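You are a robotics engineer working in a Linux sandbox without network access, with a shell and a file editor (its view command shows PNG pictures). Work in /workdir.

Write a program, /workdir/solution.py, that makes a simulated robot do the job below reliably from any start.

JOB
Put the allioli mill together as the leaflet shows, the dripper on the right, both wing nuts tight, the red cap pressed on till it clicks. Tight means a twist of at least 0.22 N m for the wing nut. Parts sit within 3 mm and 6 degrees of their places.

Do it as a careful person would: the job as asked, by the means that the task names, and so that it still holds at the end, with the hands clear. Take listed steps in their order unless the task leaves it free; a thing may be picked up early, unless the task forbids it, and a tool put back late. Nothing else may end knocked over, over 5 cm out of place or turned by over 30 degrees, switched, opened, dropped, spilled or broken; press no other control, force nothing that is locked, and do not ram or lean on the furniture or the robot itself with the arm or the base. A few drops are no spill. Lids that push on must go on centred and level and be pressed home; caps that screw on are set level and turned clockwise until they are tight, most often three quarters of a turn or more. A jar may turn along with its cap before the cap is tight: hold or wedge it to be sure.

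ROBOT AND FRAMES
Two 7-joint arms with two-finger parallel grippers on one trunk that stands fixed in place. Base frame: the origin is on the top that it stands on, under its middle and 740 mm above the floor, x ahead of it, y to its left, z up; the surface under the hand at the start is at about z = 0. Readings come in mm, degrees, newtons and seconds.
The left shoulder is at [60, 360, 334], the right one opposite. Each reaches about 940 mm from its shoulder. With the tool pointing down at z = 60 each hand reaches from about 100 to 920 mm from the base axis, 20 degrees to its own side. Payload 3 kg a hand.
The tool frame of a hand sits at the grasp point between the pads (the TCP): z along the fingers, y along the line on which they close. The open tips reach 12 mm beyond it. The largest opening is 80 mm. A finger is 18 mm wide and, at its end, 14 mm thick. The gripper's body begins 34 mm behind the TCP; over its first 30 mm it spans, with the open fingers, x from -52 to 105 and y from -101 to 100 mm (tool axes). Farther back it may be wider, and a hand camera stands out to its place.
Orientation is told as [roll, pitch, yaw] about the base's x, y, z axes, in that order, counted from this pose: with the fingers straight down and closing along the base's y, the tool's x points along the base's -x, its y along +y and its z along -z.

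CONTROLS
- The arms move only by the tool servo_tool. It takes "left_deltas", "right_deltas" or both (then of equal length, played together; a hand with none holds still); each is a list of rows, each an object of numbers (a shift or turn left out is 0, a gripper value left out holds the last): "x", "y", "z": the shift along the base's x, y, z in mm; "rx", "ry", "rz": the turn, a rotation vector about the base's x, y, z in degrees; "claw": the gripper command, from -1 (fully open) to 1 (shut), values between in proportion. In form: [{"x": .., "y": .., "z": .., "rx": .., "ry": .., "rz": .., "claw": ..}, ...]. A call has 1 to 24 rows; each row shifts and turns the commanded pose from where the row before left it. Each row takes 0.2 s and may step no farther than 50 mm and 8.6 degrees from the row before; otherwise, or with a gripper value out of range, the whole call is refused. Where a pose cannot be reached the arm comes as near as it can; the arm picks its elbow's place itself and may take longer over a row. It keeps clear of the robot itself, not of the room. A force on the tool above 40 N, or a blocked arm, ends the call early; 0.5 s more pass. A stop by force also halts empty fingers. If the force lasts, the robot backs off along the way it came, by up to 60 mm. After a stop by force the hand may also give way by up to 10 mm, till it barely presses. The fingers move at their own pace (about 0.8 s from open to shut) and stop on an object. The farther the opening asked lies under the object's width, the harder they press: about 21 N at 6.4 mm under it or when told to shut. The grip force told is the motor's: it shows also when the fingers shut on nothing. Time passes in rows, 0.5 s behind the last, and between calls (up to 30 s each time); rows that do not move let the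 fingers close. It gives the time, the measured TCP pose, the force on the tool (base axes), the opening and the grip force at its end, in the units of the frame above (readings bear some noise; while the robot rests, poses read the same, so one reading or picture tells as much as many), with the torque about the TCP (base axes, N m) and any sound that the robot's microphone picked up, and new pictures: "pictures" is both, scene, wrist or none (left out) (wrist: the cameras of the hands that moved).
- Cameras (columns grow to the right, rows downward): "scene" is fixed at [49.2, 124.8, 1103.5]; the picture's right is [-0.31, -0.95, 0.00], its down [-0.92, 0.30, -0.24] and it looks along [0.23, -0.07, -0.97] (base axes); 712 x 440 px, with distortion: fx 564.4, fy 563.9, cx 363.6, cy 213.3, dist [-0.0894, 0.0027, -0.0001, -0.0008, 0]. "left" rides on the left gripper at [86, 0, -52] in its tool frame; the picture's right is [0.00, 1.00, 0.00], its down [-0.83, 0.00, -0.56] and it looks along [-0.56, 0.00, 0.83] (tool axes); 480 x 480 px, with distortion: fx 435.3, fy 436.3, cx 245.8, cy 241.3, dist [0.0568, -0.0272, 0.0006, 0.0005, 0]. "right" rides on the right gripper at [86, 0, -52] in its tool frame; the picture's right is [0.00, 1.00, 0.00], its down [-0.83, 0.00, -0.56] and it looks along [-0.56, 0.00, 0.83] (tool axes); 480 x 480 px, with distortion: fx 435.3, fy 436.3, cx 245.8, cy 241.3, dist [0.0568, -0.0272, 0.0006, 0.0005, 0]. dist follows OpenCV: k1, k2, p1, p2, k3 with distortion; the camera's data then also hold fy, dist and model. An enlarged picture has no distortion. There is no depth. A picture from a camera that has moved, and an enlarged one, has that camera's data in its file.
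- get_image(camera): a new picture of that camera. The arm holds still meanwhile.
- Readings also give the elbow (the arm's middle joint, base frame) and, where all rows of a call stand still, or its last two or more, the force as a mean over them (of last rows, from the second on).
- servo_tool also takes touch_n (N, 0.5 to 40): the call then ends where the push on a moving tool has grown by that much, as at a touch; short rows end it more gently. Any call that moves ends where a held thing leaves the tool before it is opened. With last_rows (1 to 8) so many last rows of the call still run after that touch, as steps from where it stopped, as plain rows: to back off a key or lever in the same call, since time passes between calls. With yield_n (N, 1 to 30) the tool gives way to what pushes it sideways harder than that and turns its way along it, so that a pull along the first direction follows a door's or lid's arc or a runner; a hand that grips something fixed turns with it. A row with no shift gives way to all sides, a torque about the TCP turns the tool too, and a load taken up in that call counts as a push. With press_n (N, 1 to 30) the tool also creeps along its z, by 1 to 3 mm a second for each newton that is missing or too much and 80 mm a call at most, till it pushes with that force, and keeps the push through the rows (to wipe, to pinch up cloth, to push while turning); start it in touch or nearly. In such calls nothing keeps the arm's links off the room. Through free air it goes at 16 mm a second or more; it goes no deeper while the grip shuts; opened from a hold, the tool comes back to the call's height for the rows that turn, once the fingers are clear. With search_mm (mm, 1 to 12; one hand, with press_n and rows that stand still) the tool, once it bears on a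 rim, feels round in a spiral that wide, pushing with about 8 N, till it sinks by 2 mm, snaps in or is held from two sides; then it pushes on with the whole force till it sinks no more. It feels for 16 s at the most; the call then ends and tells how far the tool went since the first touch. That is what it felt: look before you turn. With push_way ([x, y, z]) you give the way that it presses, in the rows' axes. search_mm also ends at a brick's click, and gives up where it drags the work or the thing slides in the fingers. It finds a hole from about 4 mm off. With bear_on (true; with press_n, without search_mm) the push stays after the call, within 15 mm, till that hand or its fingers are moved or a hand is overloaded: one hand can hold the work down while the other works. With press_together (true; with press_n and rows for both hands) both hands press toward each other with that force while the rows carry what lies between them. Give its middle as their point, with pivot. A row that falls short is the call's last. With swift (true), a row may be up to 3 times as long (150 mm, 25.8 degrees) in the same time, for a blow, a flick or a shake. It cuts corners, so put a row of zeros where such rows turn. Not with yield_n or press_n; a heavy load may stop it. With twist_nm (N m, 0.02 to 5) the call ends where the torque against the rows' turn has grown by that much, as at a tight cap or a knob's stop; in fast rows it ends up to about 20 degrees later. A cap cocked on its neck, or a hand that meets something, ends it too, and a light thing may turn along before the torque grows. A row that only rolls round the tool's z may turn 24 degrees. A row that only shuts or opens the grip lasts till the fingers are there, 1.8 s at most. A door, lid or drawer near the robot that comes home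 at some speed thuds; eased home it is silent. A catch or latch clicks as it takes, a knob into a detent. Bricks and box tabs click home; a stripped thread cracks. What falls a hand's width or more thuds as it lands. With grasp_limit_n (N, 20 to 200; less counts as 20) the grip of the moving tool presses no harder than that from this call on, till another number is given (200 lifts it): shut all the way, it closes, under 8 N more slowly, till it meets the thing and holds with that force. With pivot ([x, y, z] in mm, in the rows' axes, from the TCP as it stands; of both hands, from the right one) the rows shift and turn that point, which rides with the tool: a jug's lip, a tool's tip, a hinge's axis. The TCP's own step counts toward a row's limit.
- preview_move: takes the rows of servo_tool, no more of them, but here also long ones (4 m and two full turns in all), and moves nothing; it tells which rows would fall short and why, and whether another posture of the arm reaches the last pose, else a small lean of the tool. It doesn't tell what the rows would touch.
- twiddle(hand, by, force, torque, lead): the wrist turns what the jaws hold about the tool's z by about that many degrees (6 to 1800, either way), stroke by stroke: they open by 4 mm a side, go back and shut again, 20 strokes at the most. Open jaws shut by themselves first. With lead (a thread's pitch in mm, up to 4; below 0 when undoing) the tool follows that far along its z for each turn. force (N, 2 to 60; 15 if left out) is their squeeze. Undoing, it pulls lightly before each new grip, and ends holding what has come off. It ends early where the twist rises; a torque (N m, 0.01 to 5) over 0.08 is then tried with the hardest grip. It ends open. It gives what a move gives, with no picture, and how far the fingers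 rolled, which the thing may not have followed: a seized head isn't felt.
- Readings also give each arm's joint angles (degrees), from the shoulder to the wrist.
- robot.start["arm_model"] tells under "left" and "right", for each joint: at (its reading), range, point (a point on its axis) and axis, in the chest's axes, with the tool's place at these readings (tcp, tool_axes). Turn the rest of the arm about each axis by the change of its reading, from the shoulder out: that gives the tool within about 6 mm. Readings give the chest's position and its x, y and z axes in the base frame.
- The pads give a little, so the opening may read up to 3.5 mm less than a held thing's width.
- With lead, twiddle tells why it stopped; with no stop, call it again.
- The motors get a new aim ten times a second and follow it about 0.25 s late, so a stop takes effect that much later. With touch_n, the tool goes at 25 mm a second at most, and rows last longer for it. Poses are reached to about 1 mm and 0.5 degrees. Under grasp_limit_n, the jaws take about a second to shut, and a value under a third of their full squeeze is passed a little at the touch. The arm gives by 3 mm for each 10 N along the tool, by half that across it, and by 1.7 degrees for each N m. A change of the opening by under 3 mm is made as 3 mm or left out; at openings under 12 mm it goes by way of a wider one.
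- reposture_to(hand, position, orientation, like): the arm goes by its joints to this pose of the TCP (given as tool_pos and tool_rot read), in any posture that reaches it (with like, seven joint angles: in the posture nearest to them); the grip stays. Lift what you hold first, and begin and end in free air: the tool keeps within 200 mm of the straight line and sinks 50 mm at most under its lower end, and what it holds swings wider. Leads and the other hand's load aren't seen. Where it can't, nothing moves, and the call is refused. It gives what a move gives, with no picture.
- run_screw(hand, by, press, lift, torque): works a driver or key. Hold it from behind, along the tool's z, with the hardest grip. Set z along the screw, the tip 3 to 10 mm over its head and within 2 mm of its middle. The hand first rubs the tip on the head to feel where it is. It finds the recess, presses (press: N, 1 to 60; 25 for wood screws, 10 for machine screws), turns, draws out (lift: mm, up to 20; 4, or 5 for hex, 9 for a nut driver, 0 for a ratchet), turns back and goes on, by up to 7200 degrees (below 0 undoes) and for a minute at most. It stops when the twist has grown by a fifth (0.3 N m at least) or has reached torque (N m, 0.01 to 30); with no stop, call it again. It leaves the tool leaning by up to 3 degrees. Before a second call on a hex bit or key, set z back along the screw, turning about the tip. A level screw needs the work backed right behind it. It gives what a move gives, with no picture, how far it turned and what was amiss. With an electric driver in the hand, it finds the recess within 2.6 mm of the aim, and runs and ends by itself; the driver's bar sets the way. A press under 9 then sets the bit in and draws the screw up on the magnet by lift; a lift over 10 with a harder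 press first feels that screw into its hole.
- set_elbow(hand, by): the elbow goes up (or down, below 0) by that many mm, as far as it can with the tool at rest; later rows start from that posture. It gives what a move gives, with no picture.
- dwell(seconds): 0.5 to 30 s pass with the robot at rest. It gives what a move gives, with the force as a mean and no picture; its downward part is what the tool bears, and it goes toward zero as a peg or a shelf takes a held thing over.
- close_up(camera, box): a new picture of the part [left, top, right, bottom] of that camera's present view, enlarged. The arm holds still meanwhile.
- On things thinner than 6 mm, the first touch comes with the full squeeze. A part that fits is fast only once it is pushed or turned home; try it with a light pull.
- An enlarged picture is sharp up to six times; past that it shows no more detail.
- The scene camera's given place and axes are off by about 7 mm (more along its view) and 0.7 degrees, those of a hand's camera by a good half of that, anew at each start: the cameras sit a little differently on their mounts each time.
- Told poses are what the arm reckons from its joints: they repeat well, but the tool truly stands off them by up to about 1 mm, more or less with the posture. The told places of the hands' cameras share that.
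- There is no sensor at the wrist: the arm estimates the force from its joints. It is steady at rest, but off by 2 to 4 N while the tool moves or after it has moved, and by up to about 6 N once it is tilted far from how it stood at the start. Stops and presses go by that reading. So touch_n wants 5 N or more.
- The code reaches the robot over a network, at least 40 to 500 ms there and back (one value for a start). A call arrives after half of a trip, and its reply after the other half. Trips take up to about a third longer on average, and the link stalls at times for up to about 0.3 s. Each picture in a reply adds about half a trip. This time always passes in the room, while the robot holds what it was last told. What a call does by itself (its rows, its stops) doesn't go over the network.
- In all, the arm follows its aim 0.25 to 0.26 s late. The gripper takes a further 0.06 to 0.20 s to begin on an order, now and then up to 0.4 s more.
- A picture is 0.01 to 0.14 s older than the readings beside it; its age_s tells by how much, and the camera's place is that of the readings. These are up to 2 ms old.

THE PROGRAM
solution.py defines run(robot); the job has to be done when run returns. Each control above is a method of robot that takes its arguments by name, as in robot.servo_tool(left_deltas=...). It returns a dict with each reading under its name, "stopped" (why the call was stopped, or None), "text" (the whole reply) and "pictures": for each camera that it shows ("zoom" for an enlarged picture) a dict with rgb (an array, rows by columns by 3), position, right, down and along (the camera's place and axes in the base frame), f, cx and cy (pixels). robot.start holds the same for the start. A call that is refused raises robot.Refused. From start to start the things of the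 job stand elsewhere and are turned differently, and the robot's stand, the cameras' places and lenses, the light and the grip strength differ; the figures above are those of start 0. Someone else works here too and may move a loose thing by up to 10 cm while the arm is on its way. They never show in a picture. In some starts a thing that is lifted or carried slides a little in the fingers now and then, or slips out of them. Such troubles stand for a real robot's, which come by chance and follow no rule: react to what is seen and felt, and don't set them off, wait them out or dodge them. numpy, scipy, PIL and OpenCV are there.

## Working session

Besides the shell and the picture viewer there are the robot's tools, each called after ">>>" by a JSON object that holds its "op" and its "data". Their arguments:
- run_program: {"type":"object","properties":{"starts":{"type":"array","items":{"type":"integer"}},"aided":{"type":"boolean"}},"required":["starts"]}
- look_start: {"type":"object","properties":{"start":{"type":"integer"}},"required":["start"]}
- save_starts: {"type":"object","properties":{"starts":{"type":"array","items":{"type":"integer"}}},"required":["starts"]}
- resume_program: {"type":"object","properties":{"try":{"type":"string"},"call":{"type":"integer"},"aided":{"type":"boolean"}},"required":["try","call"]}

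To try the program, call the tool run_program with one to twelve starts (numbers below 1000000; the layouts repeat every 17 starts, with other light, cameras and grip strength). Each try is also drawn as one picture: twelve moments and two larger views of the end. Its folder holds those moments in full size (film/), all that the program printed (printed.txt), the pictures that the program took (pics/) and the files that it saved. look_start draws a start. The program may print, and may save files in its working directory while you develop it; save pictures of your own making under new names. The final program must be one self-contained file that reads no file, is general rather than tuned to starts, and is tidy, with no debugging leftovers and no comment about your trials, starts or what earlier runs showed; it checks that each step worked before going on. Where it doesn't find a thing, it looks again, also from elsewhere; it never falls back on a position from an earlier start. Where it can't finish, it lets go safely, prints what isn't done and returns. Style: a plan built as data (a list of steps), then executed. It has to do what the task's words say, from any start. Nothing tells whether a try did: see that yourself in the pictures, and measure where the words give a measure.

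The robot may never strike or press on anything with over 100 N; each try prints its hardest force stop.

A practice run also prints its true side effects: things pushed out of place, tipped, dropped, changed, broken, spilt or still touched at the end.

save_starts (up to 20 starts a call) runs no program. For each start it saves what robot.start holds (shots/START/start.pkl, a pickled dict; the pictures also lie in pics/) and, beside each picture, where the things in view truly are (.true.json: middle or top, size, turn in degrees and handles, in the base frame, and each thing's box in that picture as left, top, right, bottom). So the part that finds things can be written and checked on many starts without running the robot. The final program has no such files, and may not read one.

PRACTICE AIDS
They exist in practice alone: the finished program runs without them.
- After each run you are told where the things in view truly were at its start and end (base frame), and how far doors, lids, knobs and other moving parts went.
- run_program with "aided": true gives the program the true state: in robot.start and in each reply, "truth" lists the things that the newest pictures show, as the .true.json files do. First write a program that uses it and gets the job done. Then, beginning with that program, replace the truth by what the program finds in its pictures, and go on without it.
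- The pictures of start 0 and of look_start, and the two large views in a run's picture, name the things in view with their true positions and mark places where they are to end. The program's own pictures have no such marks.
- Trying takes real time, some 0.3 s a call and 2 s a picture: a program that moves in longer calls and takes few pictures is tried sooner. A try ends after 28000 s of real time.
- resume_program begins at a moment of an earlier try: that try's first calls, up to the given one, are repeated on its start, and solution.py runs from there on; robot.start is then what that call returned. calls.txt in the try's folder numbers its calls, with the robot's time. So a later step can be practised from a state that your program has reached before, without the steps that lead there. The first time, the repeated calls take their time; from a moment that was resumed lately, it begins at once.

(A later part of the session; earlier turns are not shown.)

```bash
cd /workdir; cat src/10_geometry.py src/20_solids.py src/30_parts.py
```

```text
"""Puts the allioli mill together in the leaflet's order.

Each part is described by its shape and colours. The hand cameras, calibrated on the mill's base, find the parts by
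colour and then lay these shapes on the pictures' edges. A part is measured again in the fingers above its seat,
lowered by touch and checked in place. One that has moved or slipped out is searched for, stood up and fetched anew.
The steps are listed in PLAN at the end. Lengths are in mm, angles in degrees, forces in newtons.
"""
import heapq
import re
from collections import namedtuple
from itertools import chain, islice, product

import cv2
import numpy as np
from scipy.spatial.transform import Rotation

UP = np.array([0.0, 0.0, 1.0])
TOOL_DOWN = np.diag([-1.0, 1.0, -1.0])


# ---------------------------------------------------------------- geometry

def turn(vector_deg):
    """Rotation matrix of a rotation vector in degrees."""
    return cv2.Rodrigues(np.radians(np.asarray(vector_deg, float)))[0]


def turn_vector(matrix):
    return Rotation.from_matrix(matrix).as_rotvec(degrees=True)


def wrap(angle, period=360.0):
    return (angle + period / 2) % period - period / 2


def unit(vectors):
    return vectors / np.maximum(np.linalg.norm(vectors, axis=-1, keepdims=True), 1e-9)


def heading(vector):
    return float(np.degrees(np.arctan2(vector[1], vector[0])))


def direction(angle):
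    return np.array([np.cos(np.radians(angle)), np.sin(np.radians(angle)), 0.0])


def tool_axes(yaw, lean=0.0):
    """Tool pointing down, turned by yaw, its body leant ahead about the closing line."""
    return turn([0, 0, yaw]) @ turn([0, lean, 0]) @ TOOL_DOWN


class Pose:
    """A rigid place: a point p and axes R."""

    def __init__(self, p=(0, 0, 0), R=None):
        self.p = np.array(p, float)
        self.R = np.eye(3) if R is None else np.array(R, float)

    @staticmethod
    def upright(x, y, z, yaw=0.0):
        return Pose([x, y, z], turn([0, 0, yaw]))

    def __matmul__(self, other):
        return Pose(self.p + self.R @ other.p, self.R @ other.R)

    def __call__(self, points):
        return np.asarray(points, float) @ self.R.T + self.p

    def local(self, points):
        return (np.asarray(points, float) - self.p) @ self.R

    def inverse(self):
        return Pose(-self.R.T @ self.p, self.R.T)

    def shifted(self, shift):
        return Pose(self.p + shift, self.R)

    def raised(self, height):
        return self.shifted(height * UP)

    def nudged(self, change):
        """Shifted and turned in its own axes by (x, y, z, rx, ry, rz)."""
        return self @ Pose(change[:3], turn(change[3:]))

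    def spun(self, angle):
        """Turned about its own z."""
        return self.nudged([0, 0, 0, 0, 0, angle])

    def towards(self, other, share):
        swing = turn(share * turn_vector(other.R @ self.R.T))
        return Pose(self.p + share * (other.p - self.p), swing @ self.R)

    def gap(self, other):
        """Distance in mm and angle in degrees to another pose."""
        return np.linalg.norm(other.p - self.p), np.linalg.norm(turn_vector(other.R @ self.R.T))

    @property
    def yaw(self):
        return heading(self.R[:, 0])

    @property
    def tilt(self):
        return float(np.degrees(np.arccos(np.clip(self.R[2, 2], -1, 1))))


# ------------------------------------------------------------------ solids

SKIN = 0.25


class Outline:
    """A flat polygon, drawn finely, that tells which points lie well inside it."""
    SCALE = 10

    def __init__(self, corners):
        corners = np.asarray(corners, float)
        self.origin = corners.min(0) - 1
        size = ((corners.max(0) + 1 - self.origin) * self.SCALE).astype(int)
        mask = np.zeros((size[1] + 1, size[0] + 1), np.uint8)
        cv2.fillPoly(mask, [np.round((corners - self.origin) * self.SCALE).astype(np.int32)], 1)
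        self.mask = cv2.erode(mask, np.ones((7, 7), np.uint8)).astype(bool)

    def holds(self, u, v):
        col = np.clip((u - self.origin[0]) * self.SCALE, 0, self.mask.shape[1] - 1).astype(int)
        row = np.clip((v - self.origin[1]) * self.SCALE, 0, self.mask.shape[0] - 1).astype(int)
        return self.mask[row, col]


def along_line(start, end, count):
    share = (np.arange(count)[:, None] + 0.5) / count
    return start + share * (end - start), np.tile(unit(end - start), (count, 1))


def along_circle(centre, radius, count):
    angle = np.arange(count) * 2 * np.pi / count
    out = np.stack([np.cos(angle), np.sin(angle), 0 * angle], 1)
    return centre + radius * out, np.cross(UP, out)


class Lathe:
    """A solid turned about an upright axis. Its profile lists (radius, height, marks):
    'c' marks a circle that shows as an edge, 'o' one that shows only where it is the outline,
    and 's' a side, up to the next point, whose outline shows."""

    def __init__(self, profile, at=(0, 0), pitch=2.0):
        self.profile = np.array([point[:2] for point in profile], float)
        self.marks = [point[2] for point in profile]
        self.centre = np.array([at[0], at[1], 0.0])
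        self.pitch = pitch
        self.outline = Outline([(r if r > 0 else -1, z) for r, z in self.profile])

    def holds(self, points):
        radius = np.hypot(points[..., 0] - self.centre[0], points[..., 1] - self.centre[1])
        return self.outline.holds(radius, points[..., 2])

    def edges(self, eye):
        eye = eye - self.centre
        sides = np.roll(self.profile, -1, 0) - self.profile
        for index, ((r, z), (dr, dz), marks) in enumerate(zip(self.profile, sides, self.marks)):
            if 'c' in marks or 'o' in marks:
                points, tangents = along_circle(z * UP, r, 4 * max(5, round(1.5 * r / self.pitch)))
                outward = points[:, :2] @ eye[:2] / r - r
                facing = [outward * side[1] > (eye[2] - z) * side[0] for side in (sides[index - 1], sides[index])]
                shown = (facing[0] != facing[1]) | ('c' in marks)
                yield self.centre + points[shown], tangents[shown]
            if 's' in marks:
                cosine = (r + (eye[2] - z) * dr / dz) / max(np.hypot(*eye[:2]), 1e-6)
                for side in (-1, 1) if abs(cosine) < 0.98 else ():
                    out = direction(heading(eye) + side * np.degrees(np.arccos(cosine)))
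                    start = self.centre + r * out + z * UP
                    yield along_line(start, start + dr * out + dz * UP, max(2, round(abs(dz) / self.pitch)))


class Slab:
    """A polygon in two axes, drawn out from low to high along the third, with round holes (u, v, radius)."""

    def __init__(self, corners, low, high, axes=(0, 1, 2), holes=(), pitch=2.0):
        self.corners, self.low, self.high = np.array(corners, float), low, high
        self.axes, self.holes, self.pitch = axes, holes, pitch
        self.outline = Outline(corners)

    def holds(self, points):
        u, v, w = (points[..., axis] for axis in self.axes)
        inside = self.outline.holds(u, v) & (w > self.low + SKIN) & (w < self.high - SKIN)
        for hole_u, hole_v, radius in self.holes:
            inside &= np.hypot(u - hole_u, v - hole_v) > radius + SKIN
        return inside

    def point(self, corner, w):
        point = np.zeros(3)
        point[list(self.axes)] = corner[0], corner[1], w
        return point

    def edges(self, eye):
        for first, second in zip(self.corners, np.roll(self.corners, -1, 0)):
            for ends in (((first, self.low), (second, self.low)), ((first, self.high), (second, self.high)),
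                         ((first, self.low), (first, self.high))):
                start, end = self.point(*ends[0]), self.point(*ends[1])
                yield along_line(start, end, max(2, round(np.linalg.norm(end - start) / self.pitch)))
        for u, v, radius in self.holes:
            yield along_circle(self.point((u, v), self.high), radius, 4 * max(6, round(radius)))


def block(xs, ys, zs, **options):
    return Slab([(xs[0], ys[0]), (xs[1], ys[0]), (xs[1], ys[1]), (xs[0], ys[1])], *zs, **options)


class Tipped:
    """A shape at another pose."""

    def __init__(self, shape, pose):
        self.shape, self.pose = shape, pose

    def holds(self, points):
        return self.shape.holds(self.pose.local(points))

    def edges(self, eye):
        points, tangents = self.shape.edges(self.pose.local(eye))
        yield self.pose(points), tangents @ self.pose.R.T


class Shape:
    """Solids fixed together, with their foot at z = 0."""

    def __init__(self, *solids):
        self.solids = solids
        self.points = self.edges(np.array([0.0, 1e4, 0.0]))[0]
        self.low, self.high = self.points.min(0) - 1, self.points.max(0) + 1

    def edges(self, eye):
        pieces = [piece for solid in self.solids for piece in solid.edges(eye)]
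        return np.vstack([piece[0] for piece in pieces]), np.vstack([piece[1] for piece in pieces])

    def holds(self, points):
        return np.any([solid.holds(points) for solid in self.solids], axis=0)

    def hides(self, points, eye):
        """Which of the points this shape hides from the eye (all in its own axes)."""
        rays = unit(eye - points)
        rays = np.where(np.abs(rays) < 1e-6, 1e-6, rays)
        walls = np.stack([(self.low - points) / rays, (self.high - points) / rays])
        enter = np.maximum(walls.min(0).max(1), 0.0)
        leave = np.minimum(walls.max(0).min(1), np.linalg.norm(eye - points, axis=1))
        crossing = np.flatnonzero(leave > enter)
        hidden = np.zeros(len(points), bool)
        if len(crossing):
            count = int(np.clip((leave - enter)[crossing].max() / 0.8, 8, 120))
            steps = enter[crossing, None] + (leave - enter)[crossing, None] * np.linspace(0, 1, count) ** 1.5
            hidden[crossing] = self.holds(points[crossing, None] + steps[..., None] * rays[crossing, None]).any(1)
        return hidden


# ------------------------------------------------------- the mill's parts

def dots(xs, ys, z):
    return np.array([(x, y, z) for x in xs for y in ys], float)


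def hoop(radii, z, at=(0, 0)):
    return np.vstack([along_circle(np.array([at[0], at[1], z]), r, max(6, round(r)))[0] for r in radii])


def border(half_x, half_y, z):
    xs, ys = np.linspace(-half_x, half_x, 15), np.linspace(-half_y, half_y, 7)
    return np.vstack([dots(xs, (-half_y, half_y), z), dots((-half_x, half_x), ys, z)])


LEANS = (0, -35, -20, -10, 15, 30, 42, 55)
LOW_LEANS = (-20, 42)  # as far as a hand can lean either way with its fingers on the table

Drum = namedtuple('Drum', 'x y radius bottom top')
Crate = namedtuple('Crate', 'middle half slope', defaults=(0.0,))
Pinch = namedtuple('Pinch', 'height floor width margin yaws at rim slant rake leans give',
                   defaults=(None, (0, 0), 0.0, 0.0, 0.0, (0,), 4.5))
Pinch.__doc__ = """A way to hold a thing. height: of the grasp point; floor: the lowest that a fingertip may come;
margin: room for each open finger; yaws: of the hand against the thing (None: any); at: where on the thing;
rim, slant: the radius and the outward slope of a wall that is pinched;
rake: how far a finger may shove it to the hand's middle;
leans: of the hand, at which the thing can be fitted or turned up (at others it can only be moved);
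give: how much less than the width the opening may read."""
Falls = namedtuple('Falls', 'waist width attitudes')
Falls.__doc__ = """Where and how wide a fallen part is pinched, and each (tilt, spin) in which it may lie."""
Lying = namedtuple('Lying', 'part pose tilt spin')
Kind = namedtuple('Kind', 'name shape tints bulk period pinches rest sunk guesses count falls lying mark',
                  defaults=((), 0.0, -1.0, (0,), 1, None, None, None))
Kind.__doc__ = """What a sort of thing looks like and how it is held.
tints: (colour, points, weight) seen from above, its main colour first; a weight below zero means 'not this colour'.
bulk: rough solids to keep clear of.  period: the turn after which it looks the same (0: round).
pinches: the ways to hold it, the best first.
rest: the height of its foot before use.  sunk: hidden up to there.  guesses: turns that are easily mistaken.
mark: the detail that tells its ends apart."""

BASE_TOP, POST_TOP, BRIDGE_TOP, STUD_TOP = 16.0, 106.0, 120.0, 132.0
POST_X, DRIPPER_X = 85.0, 36.0

BASE = Kind(
    'base',
    Shape(block((-110, 110), (-65, 65), (0, 16), pitch=6),
          Lathe([(37.5, 16, ''), (42, 16, ''), (42, 25, 'c'), (37.5, 25, 'c')], pitch=3),
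          *[Lathe([(0, 16, ''), (12.5, 16, ''), (8, 22, 's'), (8, POST_TOP, 'c'), (3, POST_TOP, 's'),
                   (3, STUD_TOP - 2, ''), (2, STUD_TOP, 'c'), (0, STUD_TOP, '')], at=(x, 0), pitch=2.5)
            for x in (-POST_X, POST_X)],
          *[Lathe([(0, 16, ''), (4.2, 16, ''), (4.2, 19.3, 'c'), (0, 19.3, '')], at=(x, y))
            for x in (-97, 97) for y in (-52, 52)]),
    [('brown', dots(np.linspace(-104, 104, 17), (-59, -46, 46, 59), 16), 1), ('yellow', hoop([39], 25), 1),
     ('brown', border(118, 73, 16), -0.7)],
    [Crate((0, 0, 8), (110, 65, 8)), Drum(0, 0, 42, 0, 25)]
    + [Drum(x, 0, r, 0, top) for x in (-POST_X, POST_X) for r, top in ((8.5, POST_TOP), (3, STUD_TOP))],
    180, sunk=1)

LEAFLET = Kind(
    'leaflet',
    Shape(Slab([(-96.4, 5.4), (55.4, 264), (56.4, 264), (-95.4, 5.4)], -210, 210, axes=(1, 2, 0), pitch=8)),
    [('pale', dots(np.linspace(-203, 203, 30), [-92], 13), 1),
     ('pale', dots(np.linspace(-203, 203, 30), [-76], 40), 0.4),
     ('blue', dots(np.linspace(-203, 203, 30), [-108], 5), 1),
     ('blue', dots((-222, 222), (-92, -80, -68), 13), 0.5)],
    [Crate((0, -14, 131), (212, 153, 9), 60.0), Crate((0, 60, 110), (212, 38, 110))],
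    360)

BEATER_SOCKET, DRIPPER_SOCKET = 40.0, -45.0
HOLDER = Kind(
    'holder',
    Shape(block((-75, 75), (-35, 35), (0, 11.5), pitch=4),
          Lathe([(18, 11, ''), (25, 11, 's'), (25, 98, 'c'), (18, 98, '')], at=(BEATER_SOCKET, 0)),
          Lathe([(7, 11, ''), (14, 11, 's'), (14, 38, ''), (7, 38, '')], at=(DRIPPER_SOCKET, 0))),
    [],
    [Crate((0, 0, 6), (75, 35, 6)), Drum(BEATER_SOCKET, 0, 25, 0, 98), Drum(DRIPPER_SOCKET, 0, 14, 0, 38)],
    360)

MORTAR = Kind(
    'mortar',
    Shape(Lathe([(0, 0, ''), (35.4, 0, 'cs'), (35.4, 8.5, 's'), (46, 30, 'os'), (51, 49, 'os'), (51.7, 57, 'os'),
                 (51.1, 62, 'c'), (45.9, 62, 'c'), (44, 48, ''), (38, 30, ''), (26, 13.8, 'c'), (0, 13.8, '')])),
    [('yellow', hoop([40, 48], 62), 1), ('yellow', hoop([58], 62), -0.7)],
    [Drum(0, 0, 36, 0, 12), Drum(0, 0, 46, 12, 30), Drum(0, 0, 52, 30, 62)],
    0, [Pinch(height=53, floor=38, width=6.5, margin=10, rim=47.5, slant=9, leans=LEANS)])

RING = Kind(
    'splash ring',
    Shape(Lathe([(40.4, 0, 'c'), (44, 0, ''), (44.5, 7, ''), (51.1, 7, 'os'), (51.1, 9.7, 'c'), (45.6, 9.7, 's'),
                 (45.6, 26, 'c'), (41.5, 26, 'c')])),
    [('pale', hoop([43.6], 26), 1), ('blue', hoop([8, 18], 0), 0.7), ('pale', hoop([59], 10), -0.5)],
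    [Drum(0, 0, 51, 0, 10), Drum(0, 0, 46, 0, 26)],
    0, [Pinch(height=19, floor=11.5, width=4.2, margin=10, rim=43.6, leans=LEANS)])

BRIDGE = Kind(
    'bridge',
    Shape(block((-100, 100), (-26, 26), (0, 14), pitch=3,
                holes=[(0, 0, 17.9), (DRIPPER_X, 0, 7.3), (-POST_X, 0, 3.8), (POST_X, 0, 3.8)])),
    [('wood', np.vstack([dots(np.linspace(-95, 95, 20), (-22, 22), 14), dots((-70, -36, 60), [0], 14)]), 1),
     ('wood', hoop([6], 14), -0.4), ('wood', border(106, 32, 14), -0.7)],
    [Crate((0, 0, 7), (100, 26, 7))],
    360, [Pinch(height=7, floor=3, width=52, margin=9, yaws=(0,), at=(x, 0), leans=(0, -20, 15))
          for x in (-12, -28, 20, -44, 44, -60, -76, 76)],
    rest=14, guesses=(0, 180), mark=Shape(Lathe([(0, 13, ''), (7.3, 14, 'c'), (0, 14, '')], (DRIPPER_X, 0), 1)))

WING = [(7.3, 2.6), (18.7, 11.3), (18.7, 21.8), (12, 21.8), (7.3, 12.1)]
NUT = Kind(
    'wing nut',
    Shape(Lathe([(3.25, 0, ''), (8.5, 0, 'cs'), (8.5, 12, 'c'), (3.25, 12, 'c')], pitch=1),
          *[Slab([(side * x, z) for x, z in WING], -1.6, 1.6, axes=(0, 2, 1), pitch=1.5) for side in (-1, 1)]),
    [('yellow', hoop([6], 12), 1), ('blue', dots((-15, -12, 12, 15), [0], 17), -0.6),
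     ('blue', np.vstack([hoop([27], 8), dots((-10, 0, 10), (-16, 16), 8)]), 1)],
    [Drum(0, 0, 8.5, 0, 12), Crate((0, 0, 13), (19, 2, 9))],
    180, [Pinch(height=7, floor=2, width=17, margin=7, yaws=(0, -15, 15, 180, 165, 195), rake=24),
          Pinch(height=7, floor=2, width=17, margin=8, yaws=(-30, 30, 150, 210), rake=23),
          Pinch(height=14, floor=2, width=37.4, margin=7, yaws=(90, -90)),
          Pinch(height=10, floor=2, width=37.4, margin=5, rake=15, leans=(), give=30)],
    guesses=(0, 60, -60), count=2,
    falls=Falls((0, 0, 14), 37.4, [(90, 72), (90, 90), (90, 108), (125, 90), (180, 90)]))

BEATER = Kind(
    'beater',
    Shape(Lathe([(0, 0, ''), (4, 0, ''), (4, 71, ''), (17.5, 71, ''), (17.5, 83, ''), (21.5, 83, 'cs'), (21.5, 88, 'c'),
                 (8.95, 88, 'cs'), (8.95, 143, 'c'), (2.8, 143, ''), (2.8, 153, 's'), (2.8, 162, ''), (2, 164, 'c'),
                 (0, 164, '')], pitch=1.5),
          block((-4, 4), (-4, 4), (143, 152), pitch=1)),
    [('wood', dots((-4, 4), (-4, 4), 115), 0.6), ('pale', hoop([14, 19], 88), 1), ('pale', hoop([26], 84), -0.7)],
    [Drum(0, 0, 15.5, 0, 71), Drum(0, 0, 21.5, 71, 88), Drum(0, 0, 9, 88, 143), Drum(0, 0, 5.7, 143, 152),
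     Drum(0, 0, 3, 152, 164)],
    180, [Pinch(height=138, floor=120, width=18, margin=10, leans=LEANS)], rest=15, sunk=82, guesses=(0, 30, -30),
    falls=Falls((0, 0, 125), 18, [(80, 90), (103, 90)]))

DRIPPER = Kind(
    'dripper',
    Shape(Lathe([(0, 0, ''), (1.9, 0, 'cs'), (6.7, 11, 's'), (6.7, 22, ''), (10.4, 22, 'cs'), (10.4, 25, 's'),
                 (20, 40, 's'), (20, 62, 'c'), (16.9, 62, 'c'), (16.9, 41, ''), (5, 28, ''), (0, 28, '')],
                pitch=1.5)),
    [('yellow', hoop([13, 18.5], 62), 1), ('yellow', hoop([26], 62), -0.8)],
    [Drum(0, 0, 7, 0, 22), Drum(0, 0, 20, 22, 62)],
    0, [Pinch(height=57, floor=43, width=40, margin=8, leans=LEANS)], rest=16, sunk=24,
    falls=Falls((0, 0, 51), 40, [(66, 0), (90, 0), (180, 0)]))

LID = Kind(
    'dripper lid',
    Shape(Lathe([(0, 0, ''), (14.9, 0, 'cs'), (16.3, 2, 's'), (16.3, 7, ''), (20, 7, 'cs'), (20, 10, 'c'),
                 (6.5, 10, 'cs'), (6.5, 21.5, 'c'), (5, 23, 'c'), (0, 23, '')], pitch=1.2)),
    [('green', hoop([9, 16], 10), 1), ('green', hoop([26], 10), -0.7)],
    [Drum(0, 0, 20, 0, 10), Drum(0, 0, 6.5, 0, 23)],
    0, [Pinch(height=17, floor=11.5, width=13, margin=8, rake=24)],
    falls=Falls((0, 0, 8.5), 40, [(140, 0), (180, 0)]))

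KNOB_X = -49.0
CRANK = Kind(
    'crank',
    Shape(block((-10.9, 10.9), (-10.9, 10.9), (0, 10.2), pitch=1.5),
          block((-4.4, 4.4), (-4.4, 4.4), (10.1, 10.2), pitch=0.7),
          block((-57, -11), (-7, 7), (0, 5), pitch=2),
          Lathe([(0, 5, ''), (6, 5, 's'), (9.5, 12, 's'), (9.5, 36.5, 'c'), (7, 40, 'c'), (0, 40, '')],
                at=(KNOB_X, 0), pitch=1.5)),
    [('green', np.vstack([dots((-8, 8), (-8, 0, 8), 8), dots((-30, -22, -15), (-3, 3), 8)]), 1),
     ('wood', hoop([5], 37, (KNOB_X, 0)), 0.8), ('green', dots((-25, -5, 17), (-17, 17), 8), -0.5)],
    [Crate((0, 0, 5), (11, 11, 5)), Crate((-30, 0, 3), (27, 7, 3)), Drum(KNOB_X, 0, 9.5, 0, 40)],
    360, [Pinch(height=6, floor=2, width=22, margin=8, yaws=(180,)),
          Pinch(height=28, floor=14, width=19, margin=8, at=(KNOB_X, 0), leans=())],
    falls=Falls((KNOB_X, 0, 28), 19, [(90, 90), (90, -90), (153, 0)]))

CAP = Kind(
    'red cap',
    Shape(Lathe([(3.5, 0, 'c'), (9, 0, 'cs'), (9, 14, 'cs'), (6, 17, 'c'), (0, 17, ''), (0, 10, ''), (3.5, 10, '')],
                pitch=1)),
    [('red', hoop([2, 6], 15), 1), ('red', hoop([18], 10), -0.4), ('blue', hoop([20], 8), 0.4)],
    [Drum(0, 0, 9, 0, 17)],
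    0, [Pinch(height=9, floor=2, width=18, margin=7, rake=24)],
    falls=Falls((0, 0, 10), 18, [(90, 0), (180, 0)]))

STOCK = (LEAFLET, MORTAR, RING, BRIDGE, BEATER, DRIPPER, LID, CRANK, NUT, CAP)
BRIDGE_REST = Kind('bridge rest', None, [],
                   [Crate((x, 0, 7), (6, 30, 7)) for x in (-60, 60)] + [Crate((0, 0, 4), (54, 8, 4))], 180)
MAST = Kind('camera mast', None, [], [Drum(25, 0, 65, 0, 80), Drum(0, 0, 35, 0, 1000)], 0)
ARM_FOOT = Kind('arm foot', None, [], [Drum(-30, 0, 112, 0, 60), Drum(0, 0, 85, 0, 400)], 0)

# One finger, in the tool's axes, with its pad at y = 0; a little oversize, to mask it in pictures.
FINGER = Shape(Slab([(-1.2, 12.8), (15, 12.8), (15, -9), (28, -27), (28, -40), (9, -40), (9, -14), (-1.2, -11.5)],
                    -11, 11, axes=(1, 2, 0)))


def filling(solid):
    """Points that fill a drum or a crate."""
    if isinstance(solid, Drum):
        heights = np.linspace(solid.bottom, solid.top, int(solid.top - solid.bottom) // 3 + 2)
        return np.vstack([hoop(solid.radius * np.array([0.5, 1]), z, solid[:2]) for z in heights])
    return np.array(list(product(*(np.linspace(-half, half, int(half) + 1) for half in solid.half)))) + solid.middle


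def crate_round(points):
    low, high = points.min(0), points.max(0)
    return Crate((low + high) / 2, (high - low) / 2)


def clutches(clouds):
    """Yields pinches from all sides on each of a thing's solids, by which it can at least be moved."""
    for cloud, yaw in product(clouds, range(0, 180, 30)):
        frame = Pose.upright(*cloud.mean(0), yaw)
        x, y, z = frame.local(np.vstack(clouds)).T
        rise = max(0.0, z[abs(x) < 26].max() - 30)
        between = y[(abs(x) < 11) & (z > rise - 11)]
        if rise < 8 and np.ptp(between) < 68:
            middle, width = frame([0, (between.min() + between.max()) / 2, rise]), np.ptp(between)
            yield Pinch(height=middle[2], floor=1.5, width=width, margin=5, yaws=(yaw, yaw + 180), at=middle[:2],
                        rake=min(20.0, 35 - width / 2), leans=(), give=width)


def lying(part, tilt, spin):
    """The kind of thing that a part is while it lies tipped over. It then leans towards x, its waist above the
    origin, and the hand turns it up by leaning from one side to the other."""
    pose = Pose(R=turn([0, tilt, 0]) @ turn([0, 0, spin]))
    pose.p = -pose(part.falls.waist) * (1, 1, 0) - Shape(Tipped(part.shape, pose)).points[:, 2].min() * UP
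    shape, waist = Shape(Tipped(part.shape, pose)), pose(part.falls.waist)[2]
    xs, ys, zs = (np.arange(low - 9, high + 9, 1.5) for low, high in zip(shape.low, shape.high))
    grid = np.stack(np.meshgrid(xs, ys, zs, indexing='ij'), -1)
    beside = 1.5 * cv2.distanceTransform((~shape.holds(grid).any(2)).astype(np.uint8), cv2.DIST_L2, 3)
    inner, outer = (grid[band, 0] * (1, 1, 0) + waist * UP for band in (beside == 0, (beside > 4) & (beside < 7)))
    inner, outer = (points[::len(points) // 60 + 1] for points in (inner, outer))
    colour, clouds = part.tints[0][0], [pose(filling(solid)) for solid in part.bulk]
    period, yaws = (0, range(0, 360, 30)) if tilt == 180 and not part.period else (360, [0])
    pinch = Pinch(height=waist, floor=1.5, width=part.falls.width, margin=8, give=20)
    pinches = [pinch._replace(yaws=[yaw + 180 for yaw in yaws], leans=(-20, -35)),
               pinch._replace(yaws=yaws, leans=(42, 55)),
               *sorted(clutches(clouds), key=lambda clutch: clutch.width + np.hypot(*clutch.at))]
    return Kind(part.name, shape, [(colour, inner, 0.5), ('blue', inner, -1), (colour, outer, -0.7)],
                [crate_round(cloud) for cloud in clouds], period, pinches if tilt > 60 else part.pinches,
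                guesses=range(-135, 181, 45) if period else (0,), lying=Lying(part, pose, tilt, spin))


def propped(part, pose):
    """The kind of thing that a large part is while it leans on something at that pose. It can then only be moved."""
    roll = np.clip(np.degrees(np.arcsin(pose.R[2, 1])), -18, 18)
    pinches = [pinch._replace(floor=pinch.floor + 3) if pinch.rim else pinch._replace(floor=-np.inf, slant=-roll)
               for pinch in part.pinches]
    pinches = [pinch._replace(width=pinch.width + 4, margin=pinch.margin - 2, leans=(), give=40) for pinch in pinches]
    return part._replace(pinches=pinches, lying=Lying(part, Pose(), 0, 0))


def off_the_table(kind):
    """How a thing looks where the table's blue is not behind it."""
    own = kind.tints[0][0]
    return kind._replace(tints=[(own, points, -weight) if colour == 'blue' and weight > 0 else (colour, points, weight)
                                for colour, points, weight in kind.tints])


def part_of(kind):
    return kind.lying.part if kind.lying else kind
```

```bash
cd /workdir; cat src/40_vision.py
```

```text
# ------------------------------------------------------------------ vision

TABLE_TINT = np.array([0.80, 1.0, 1.19], np.float32)
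# colour: (hue from, hue to, least saturation, most saturation, least brightness, most brightness)
COLOURS = {
    'blue': (185, 235, 0.17, 1.0, 0.3, 3.0),
    'pale': (-60, 300, 0.0, 0.16, 0.8, 4.0),
    'yellow': (36, 75, 0.2, 1.0, 0.15, 4.0),
    'wood': (20, 42, 0.2, 0.62, 0.85, 4.0),
    'brown': (0, 38, 0.15, 0.75, 0.1, 0.95),
    'green': (90, 172, 0.18, 1.0, 0.1, 3.0),
    'red': (-25, 13, 0.2, 1.0, 0.3, 4.0),
}
FOUND, SURE = 0.55, 0.67  # shares of a shape's edges that have to show

Match = namedtuple('Match', 'pose support')


class View:
    """One picture, with the place of its camera and of the fingers that stand in its way."""

    def __init__(self, picture, mount, fingers, table=None):
        axes = np.array([picture['right'], picture['down'], picture['along']], float).T
        self.told = Pose(picture['position'], Rotation.from_matrix(axes).as_matrix())
        self.camera = self.told.nudged(mount)
        self.fingers = list(fingers)
        self.focal = np.array([picture['f'], picture.get('fy', picture['f'])], float)
        self.centre = np.array([picture['cx'], picture['cy']], float)
        self.distortion = np.array(picture.get('dist', np.zeros(5)), float)
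        self.rgb = np.asarray(picture['rgb'], np.float32)
        self.size = np.array(self.rgb.shape[1::-1])
        smooth = cv2.GaussianBlur(np.sqrt(self.rgb * 255), (0, 0), 0.8)
        self.image = 1.5 * smooth - 0.5 * smooth.mean(2, keepdims=True)  # colour counts for more than shade
        dx, dy = (cv2.Sobel(self.image, cv2.CV_32F, *order, scale=1 / 8) for order in ((1, 0), (0, 1)))
        energy = (dx * dx + dy * dy).sum(2)
        self.grain = max(2.5, 2.5 * float(np.sqrt(np.median(energy))))
        lines = np.dstack([(dx * dx - dy * dy).sum(2), 2 * (dx * dy).sum(2)])
        self.lines = lines / (energy + (2 * self.grain) ** 2)[..., None]
        self.table = self.table_colour() if table is None else table
        self.masks = {}

    def table_colour(self):
        """The table serves as the grey card."""
        colours = cv2.GaussianBlur(self.rgb, (0, 0), 0.8)[::3, ::3].reshape(-1, 3)
        red, green, blue = colours.T
        table = colours[(blue > 1.2 * red) & (blue > 1.03 * green)]
        return np.median(table, 0) if len(table) > 500 else TABLE_TINT * np.median(green)

    def pixels(self, seen):
        """Pixels of points given in the camera's axes."""
        flat = np.clip(seen[..., :2] / np.maximum(seen[..., 2:], 1.0), -1.2, 1.2)
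        x, y = flat[..., 0], flat[..., 1]
        square = x * x + y * y
        k1, k2, p1, p2, k3 = self.distortion
        gain = 1 + square * (k1 + square * (k2 + square * k3))
        bent = np.stack([x * gain + 2 * p1 * x * y + p2 * (square + 2 * x * x),
                         y * gain + p1 * (square + 2 * y * y) + 2 * p2 * x * y], -1)
        return bent * self.focal + self.centre

    def project(self, points):
        return self.pixels(self.camera.local(points))

    def field(self, height):
        """Where the picture's corners lie on a level plane."""
        corners = (np.array(list(product(*zip((0, 0), self.size)))) - self.centre) / self.focal
        rays = np.column_stack([corners, np.ones(4)]) @ self.camera.R.T
        return (self.camera.p + rays * (height - self.camera.p[2]) / np.minimum(rays[:, 2:], -0.5))[:, :2]

    def inside(self, pixels, margin=3):
        return ((pixels > margin) & (pixels < self.size - 1 - margin)).all(-1)

    def covered(self, points, blockers=()):
        """Which of the points are out of the picture or behind a finger or a blocker."""
        covered = ~self.inside(self.project(points)) | (self.camera.local(points)[:, 2] < 15)
        for shape, pose in self.fingers + list(blockers):
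            rest = np.flatnonzero(~covered)
            covered[rest] = shape.hides(pose.local(points[rest]), pose.local(self.camera.p))
        return covered

    def mask(self, colour):
        """Where the picture has that colour; 'clear': where it is free of fingers."""
        if not self.masks:
            balanced = cv2.GaussianBlur(self.rgb, (0, 0), 0.8) * (TABLE_TINT / self.table)
            hue, saturation, value = cv2.split(cv2.cvtColor(balanced, cv2.COLOR_RGB2HSV))
            hue = np.where(hue > 300, hue - 360, hue)
            for name, (h0, h1, s0, s1, v0, v1) in COLOURS.items():
                self.masks[name] = ((hue >= h0) & (hue <= h1) & (saturation >= s0) & (saturation <= s1)
                                    & (value >= v0) & (value <= v1)).astype(np.float32)
            self.masks['clear'] = np.ones(hue.shape, np.float32)
            for shape, pose in self.fingers:
                corners = self.project(pose(shape.points))
                cv2.fillConvexPoly(self.masks['clear'], cv2.convexHull(corners.astype(np.int32)), 0)
        return self.masks[colour]

    def edge_offsets(self, pixels, normals, reach):
        """For each pixel, the distance along its normal to the likeliest edge, and that edge's weight."""
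        steps = np.arange(-reach - 1, reach + 1.01, 0.5)
        sideways = normals[:, ::-1] * (-1, 1)
        spots = pixels[:, None] + steps[:, None] * normals[:, None]
        profile = sum(sample(self.image, spots + side * sideways[:, None]) for side in (-1, 0, 1)) / 3
        slope = np.linalg.norm(profile[:, 2:] - profile[:, :-2], axis=2)
        steps = steps[2:-2]
        before, here, after = slope[:, :-2], slope[:, 1:-1], slope[:, 2:]
        merit = ((here >= before) & (here > after)) * np.sqrt(here) * np.exp(-1.2 * (steps / reach) ** 2)
        best = np.arange(len(pixels)), merit.argmax(1)
        bend = np.minimum(before[best] - 2 * here[best] + after[best], -1e-6)
        weight = np.clip((here[best] - 0.6 * self.grain) / (3 * self.grain), 0, 1) * (merit[best] > 0)
        return steps[best[1]] + np.clip(0.25 * (before[best] - after[best]) / bend, -0.5, 0.5), weight

    def line_agreement(self, pixels, normals, blur):
        """For each column of pixels: how well its points lie on edges that run their way."""
        doubled = np.stack([normals[:, 0] ** 2 - normals[:, 1] ** 2, 2 * normals.prod(1)], 1).astype(np.float32)
        lines = sample(cv2.GaussianBlur(self.lines, (0, 0), blur), pixels, 0)
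        return (1 + blur) * np.einsum('ptk,pk->t', lines, doubled) / len(pixels)


def sample(image, pixels, outside=None):
    """The image's values at a table of pixels."""
    mode = dict(borderMode=cv2.BORDER_REPLICATE) if outside is None else dict(borderValue=outside)
    return cv2.remap(image, pixels.astype(np.float32), None, cv2.INTER_LINEAR, **mode)


class Sight:
    """A shape in a view; placing gives its pose in the camera's axes for a change of the unknowns."""

    def __init__(self, view, shape, placing, blockers=(), sunk=-1.0):
        self.view, self.shape, self.placing, self.blockers, self.sunk = view, shape, placing, blockers, sunk

    def trace(self, change):
        """The edge points that show, their pixels and their normals in the picture."""
        pose = self.placing(change)
        eye = pose.inverse().p
        points, tangents = self.shape.edges(eye)
        shown = points[:, 2] > self.sunk
        shown[shown] = ~self.view.covered((self.view.camera @ pose)(points[shown]), self.blockers)
        shown[shown] = ~self.shape.hides(points[shown], eye)
        points, tangents = points[shown], tangents[shown]
        pixels = self.view.pixels(pose(points))
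        along = unit(self.view.pixels(pose(points + 0.1 * tangents)) - pixels)
        return points, pixels, along[:, ::-1] * (1, -1)

    def motion(self, change, spread, points, pixels):
        """How far each point moves in the picture when an unknown changes by its spread."""
        return np.stack([(self.view.pixels(self.placing(change + 0.01 * step)(points)) - pixels) / 0.01
                         for step in np.diag(spread)[spread > 0]], 2)

    def support(self, change):
        """The share of its edge points that lie on an edge of the picture, and their number."""
        _, pixels, normals = self.trace(change)
        if len(pixels) < 8:
            return 0.0, len(pixels)
        offsets, weights = self.view.edge_offsets(pixels, normals, 3)
        return float(np.mean((np.abs(offsets) < 1.3) * np.minimum(1, 3 * weights))), len(pixels)


def rough_change(sights, spread):
    """The change that lays the most points on edges of their direction, found by ever finer random tries."""
    traces, none = [], np.zeros(len(spread))
    for sight in sights:
        points, pixels, normals = (part[::len(part) // 160 + 1] for part in sight.trace(none))
        if len(points) >= 8:
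            traces.append((sight.view, pixels, normals, sight.motion(none, spread, points, pixels)))
    chance = np.random.default_rng(0)
    best = np.zeros((1, np.count_nonzero(spread)))
    for width in (1.0, 0.5, 0.25, 0.12, 0.06):
        count = 300 * best.shape[1]
        tries = np.vstack([best, chance.choice(best, count) + width * chance.normal(size=(count, best.shape[1]))])
        merit = np.zeros(len(tries))
        for view, pixels, normals, motion in traces:
            travel = np.linalg.norm(np.einsum('pku,pk->pu', motion, normals), axis=1).mean()
            moved = pixels[:, None] + (motion @ tries.T).transpose(0, 2, 1)
            merit += view.line_agreement(moved, normals, max(0.8, 0.18 * width * travel)) * min(1, len(pixels) / 60)
        best = tries[np.argsort(-merit / (1 + 0.02 * (tries ** 2).sum(1)))[:30]]
    none[spread > 0] = best[0] * spread[spread > 0]
    return none


def align(sights, spread):
    """The change of the unknowns that lays the shapes on the pictures' edges.
    spread: how far each unknown is expected to be off."""
    spread = np.array(spread, float)
    free = spread > 0
    change = rough_change(sights, spread)
    for reach in (6, 4, 3, 2.5, 2.5):
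        slopes, offsets, weights = [], [], []
        for sight in sights:
            points, pixels, normals = sight.trace(change)
            if len(points) >= 8:
                found = sight.view.edge_offsets(pixels, normals, reach)
                slopes.append(np.einsum('pku,pk->pu', sight.motion(change, spread, points, pixels), normals))
                offsets.append(found[0])
                weights.append(found[1] * min(1.0, 60 / len(points)))
        if not slopes:
            break
        slopes, offsets, weights = np.vstack(slopes), np.concatenate(offsets), np.concatenate(weights)
        noise, step = max(0.6, reach / 4), np.zeros(free.sum())
        for _ in range(6):
            trust = weights / noise ** 2 / (1 + ((offsets - slopes @ step) / (1.3 * noise)) ** 2) ** 2
            step = np.linalg.solve(slopes.T @ (slopes * trust[:, None]) + np.eye(len(step)),
                                   slopes.T @ (trust * offsets) - change[free] / spread[free])
        change[free] += step * spread[free]
    return change


def fit(views, shape, pose, spread, blockers=(), sunk=-1.0, about=None):
    """The pose near the given one at which the shape matches the views; spread is in the axes of about."""
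    about, within = (about, about.inverse() @ pose) if about else (pose, Pose())
    sights = [Sight(view, shape, lambda change, back=view.camera.inverse(): back @ about.nudged(change) @ within,
                    blockers, sunk) for view in views]
    change = align(sights, spread)
    supports, counts = np.array([sight.support(change) for sight in sights]).T
    support = float(supports @ counts / max(counts.sum(), 40))
    return Match(about.nudged(change) @ within, support)


def tint_share(views, colour, weight, points, pool=lambda table: table):
    """For a table of points: how far the views agree that they have (or, by the weight's sign, lack) the colour."""
    agreed, seen = 0.03, 0.05
    for view in views:
        pixels = view.project(points)
        clear, shown = sample(view.mask('clear'), pixels, 0), sample(view.mask(colour), pixels, 0)
        agreed, seen = agreed + pool(clear * (shown if weight > 0 else 1 - shown)), seen + pool(clear)
    return agreed / seen


def blend(shares, kind):
    """From 0 to 1: how well all of a kind's colours are met."""
    weights = [abs(tint[2]) for tint in kind.tints]
    return np.exp(sum(weight * np.log(share + 0.01) for weight, share in zip(weights, shares)) / sum(weights))


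def likely_places(views, kind, height):
    """Yields upright poses at that height at which the colours suit that kind of thing, the best first."""
    extent = max(np.abs(points[:, :2]).max() for _, points, _ in kind.tints) * 1.42
    cell = 2.0 if extent < 100 else 3.0 if extent < 200 else 5.0
    half = int(extent / cell) + 2
    field = np.vstack([view.field(height) for view in views])
    margin = half * cell + np.linalg.norm(kind.tints[0][1].mean(0)[:2])
    axes = (np.arange(low - margin, high + margin, cell) for low, high in zip(field.min(0), field.max(0)))
    grid = np.stack(np.meshgrid(*axes, indexing='ij'), -1)
    layers = [tint_share(views, colour, weight, np.dstack([grid, np.full(grid.shape[:2], points[0, 2] + height)]))
              for colour, points, weight in kind.tints]
    yaws = np.arange(0, kind.period, min(20.0, 200 * cell / extent)) if kind.period else [0.0]
    rows, columns = np.array(grid.shape[:2]) - 2 * half
    best, best_yaw = np.zeros((2, rows, columns), np.float32)
    for yaw in yaws:
        shares = []
        for layer, (_, points, _) in zip(layers, kind.tints):
            cells = np.round(points @ turn([0, 0, yaw]).T / cell).astype(int)[:, :2] + half
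            shares.append(sum(layer[i:i + rows, j:j + columns] for i, j in cells) / len(cells))
        merit = blend(shares, kind)
        best_yaw[merit > best] = yaw
        best = np.maximum(best, merit)
    while best.max() > 0.63:
        i, j = np.unravel_index(best.argmax(), best.shape)
        yield Pose.upright(*grid[i + half, j + half], height, best_yaw[i, j])
        cv2.circle(best, (int(j), int(i)), int(max(24, extent / 3) / cell), 0, -1)


def fit_turned(views, kind, pose, spread, *others, **options):
    """Fits from the given turn and from those that may be mistaken for it."""
    match = fit(views, kind.shape, pose, spread, *others, **options)
    for angle in (angle for angle in kind.guesses if 0 < abs(angle) < 90):
        turned = fit(views, kind.shape, pose.spun(angle), (*spread[:5], abs(angle) / 4), *others, **options)
        match = turned if turned.support > match.support + 0.03 else match
    if kind.mark and fit(views, kind.mark, match.pose.spun(180), (0.5, 0.5, 0, 0, 0, 0), *others).support > FOUND:
        return fit(views, kind.shape, match.pose.spun(180), spread, *others, **options)
    return match


def resting_spread(kind, pose, spread):
    """How far a resting thing may be off, give or take that many mm. Only one that stands level has a known height."""
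    swing = min(15.0, 60 * spread / np.abs(kind.shape.points[:, :2]).max()) if kind.period else 0
    return (spread, spread, 1, 5, 3, swing) if kind.lying or pose.tilt > 0.01 else (spread, spread, 0, 0, 0, swing)


def with_colours(match, views, kind):
    """The match, its support lowered where the colours don't suit."""
    shares = [tint_share(views, colour, weight, match.pose(points)[None], np.mean)
              for colour, points, weight in kind.tints]
    return match._replace(support=match.support * np.clip((blend(shares, kind) - 0.45) / 0.3, 0, 1))


def best_of(matches):
    return max(matches, key=lambda match: match.support)


def seek(views, kind, height=0.0, count=1, is_free=lambda pose: True):
    """The best matches of that kind of thing, resting at that height."""
    matches = []
    for pose in islice(filter(is_free, likely_places(views, kind, height)), count + 3):
        fits = (fit(views, kind.shape, pose.spun(angle), resting_spread(kind, pose, 4), sunk=kind.sunk)
                for angle in kind.guesses)
        match = best_of(with_colours(match, views, kind) for match in fits)
        apart = all(match.pose.gap(other.pose)[0] > 15 for other in matches)
        if match.support > FOUND and apart and is_free(Pose.upright(*match.pose.p[:2], height, match.pose.yaw)):
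            matches.append(match)
    return sorted(matches, key=lambda match: -match.support)[:count]


def seek_propped(view, kind, height, is_free=lambda pose: True):
    """Yields matches of a thing that may lean on something, at about that height.
    With so much left open a match comes easily, so it counts for a little less."""
    leans = [(0, 0)] if kind.lying else [(0, 0), (25, 0), (-25, 0), (0, 20), (0, -20)]
    for pose, lean in product(islice(filter(is_free, likely_places([view], kind, height)), 3), leans):
        pose = pose.nudged([0, 0, 0, *lean, 0])
        for size in (1.0, 1.0, 0.6, 0.3):
            match = fit_turned([view], kind, pose, size * np.array([5, 5, 8, 12, 8, 4 if kind.period else 0]))
            pose = match.pose
        match = with_colours(match, [view], kind if kind.lying else kind._replace(tints=kind.tints[:1]))
        yield match._replace(support=0.9 * match.support)


def finger_places(tool, opening):
    return [(FINGER, tool @ Pose([0, side * opening / 2, 0], turn([0, 0, 90 - 90 * side]))) for side in (-1, 1)]
```

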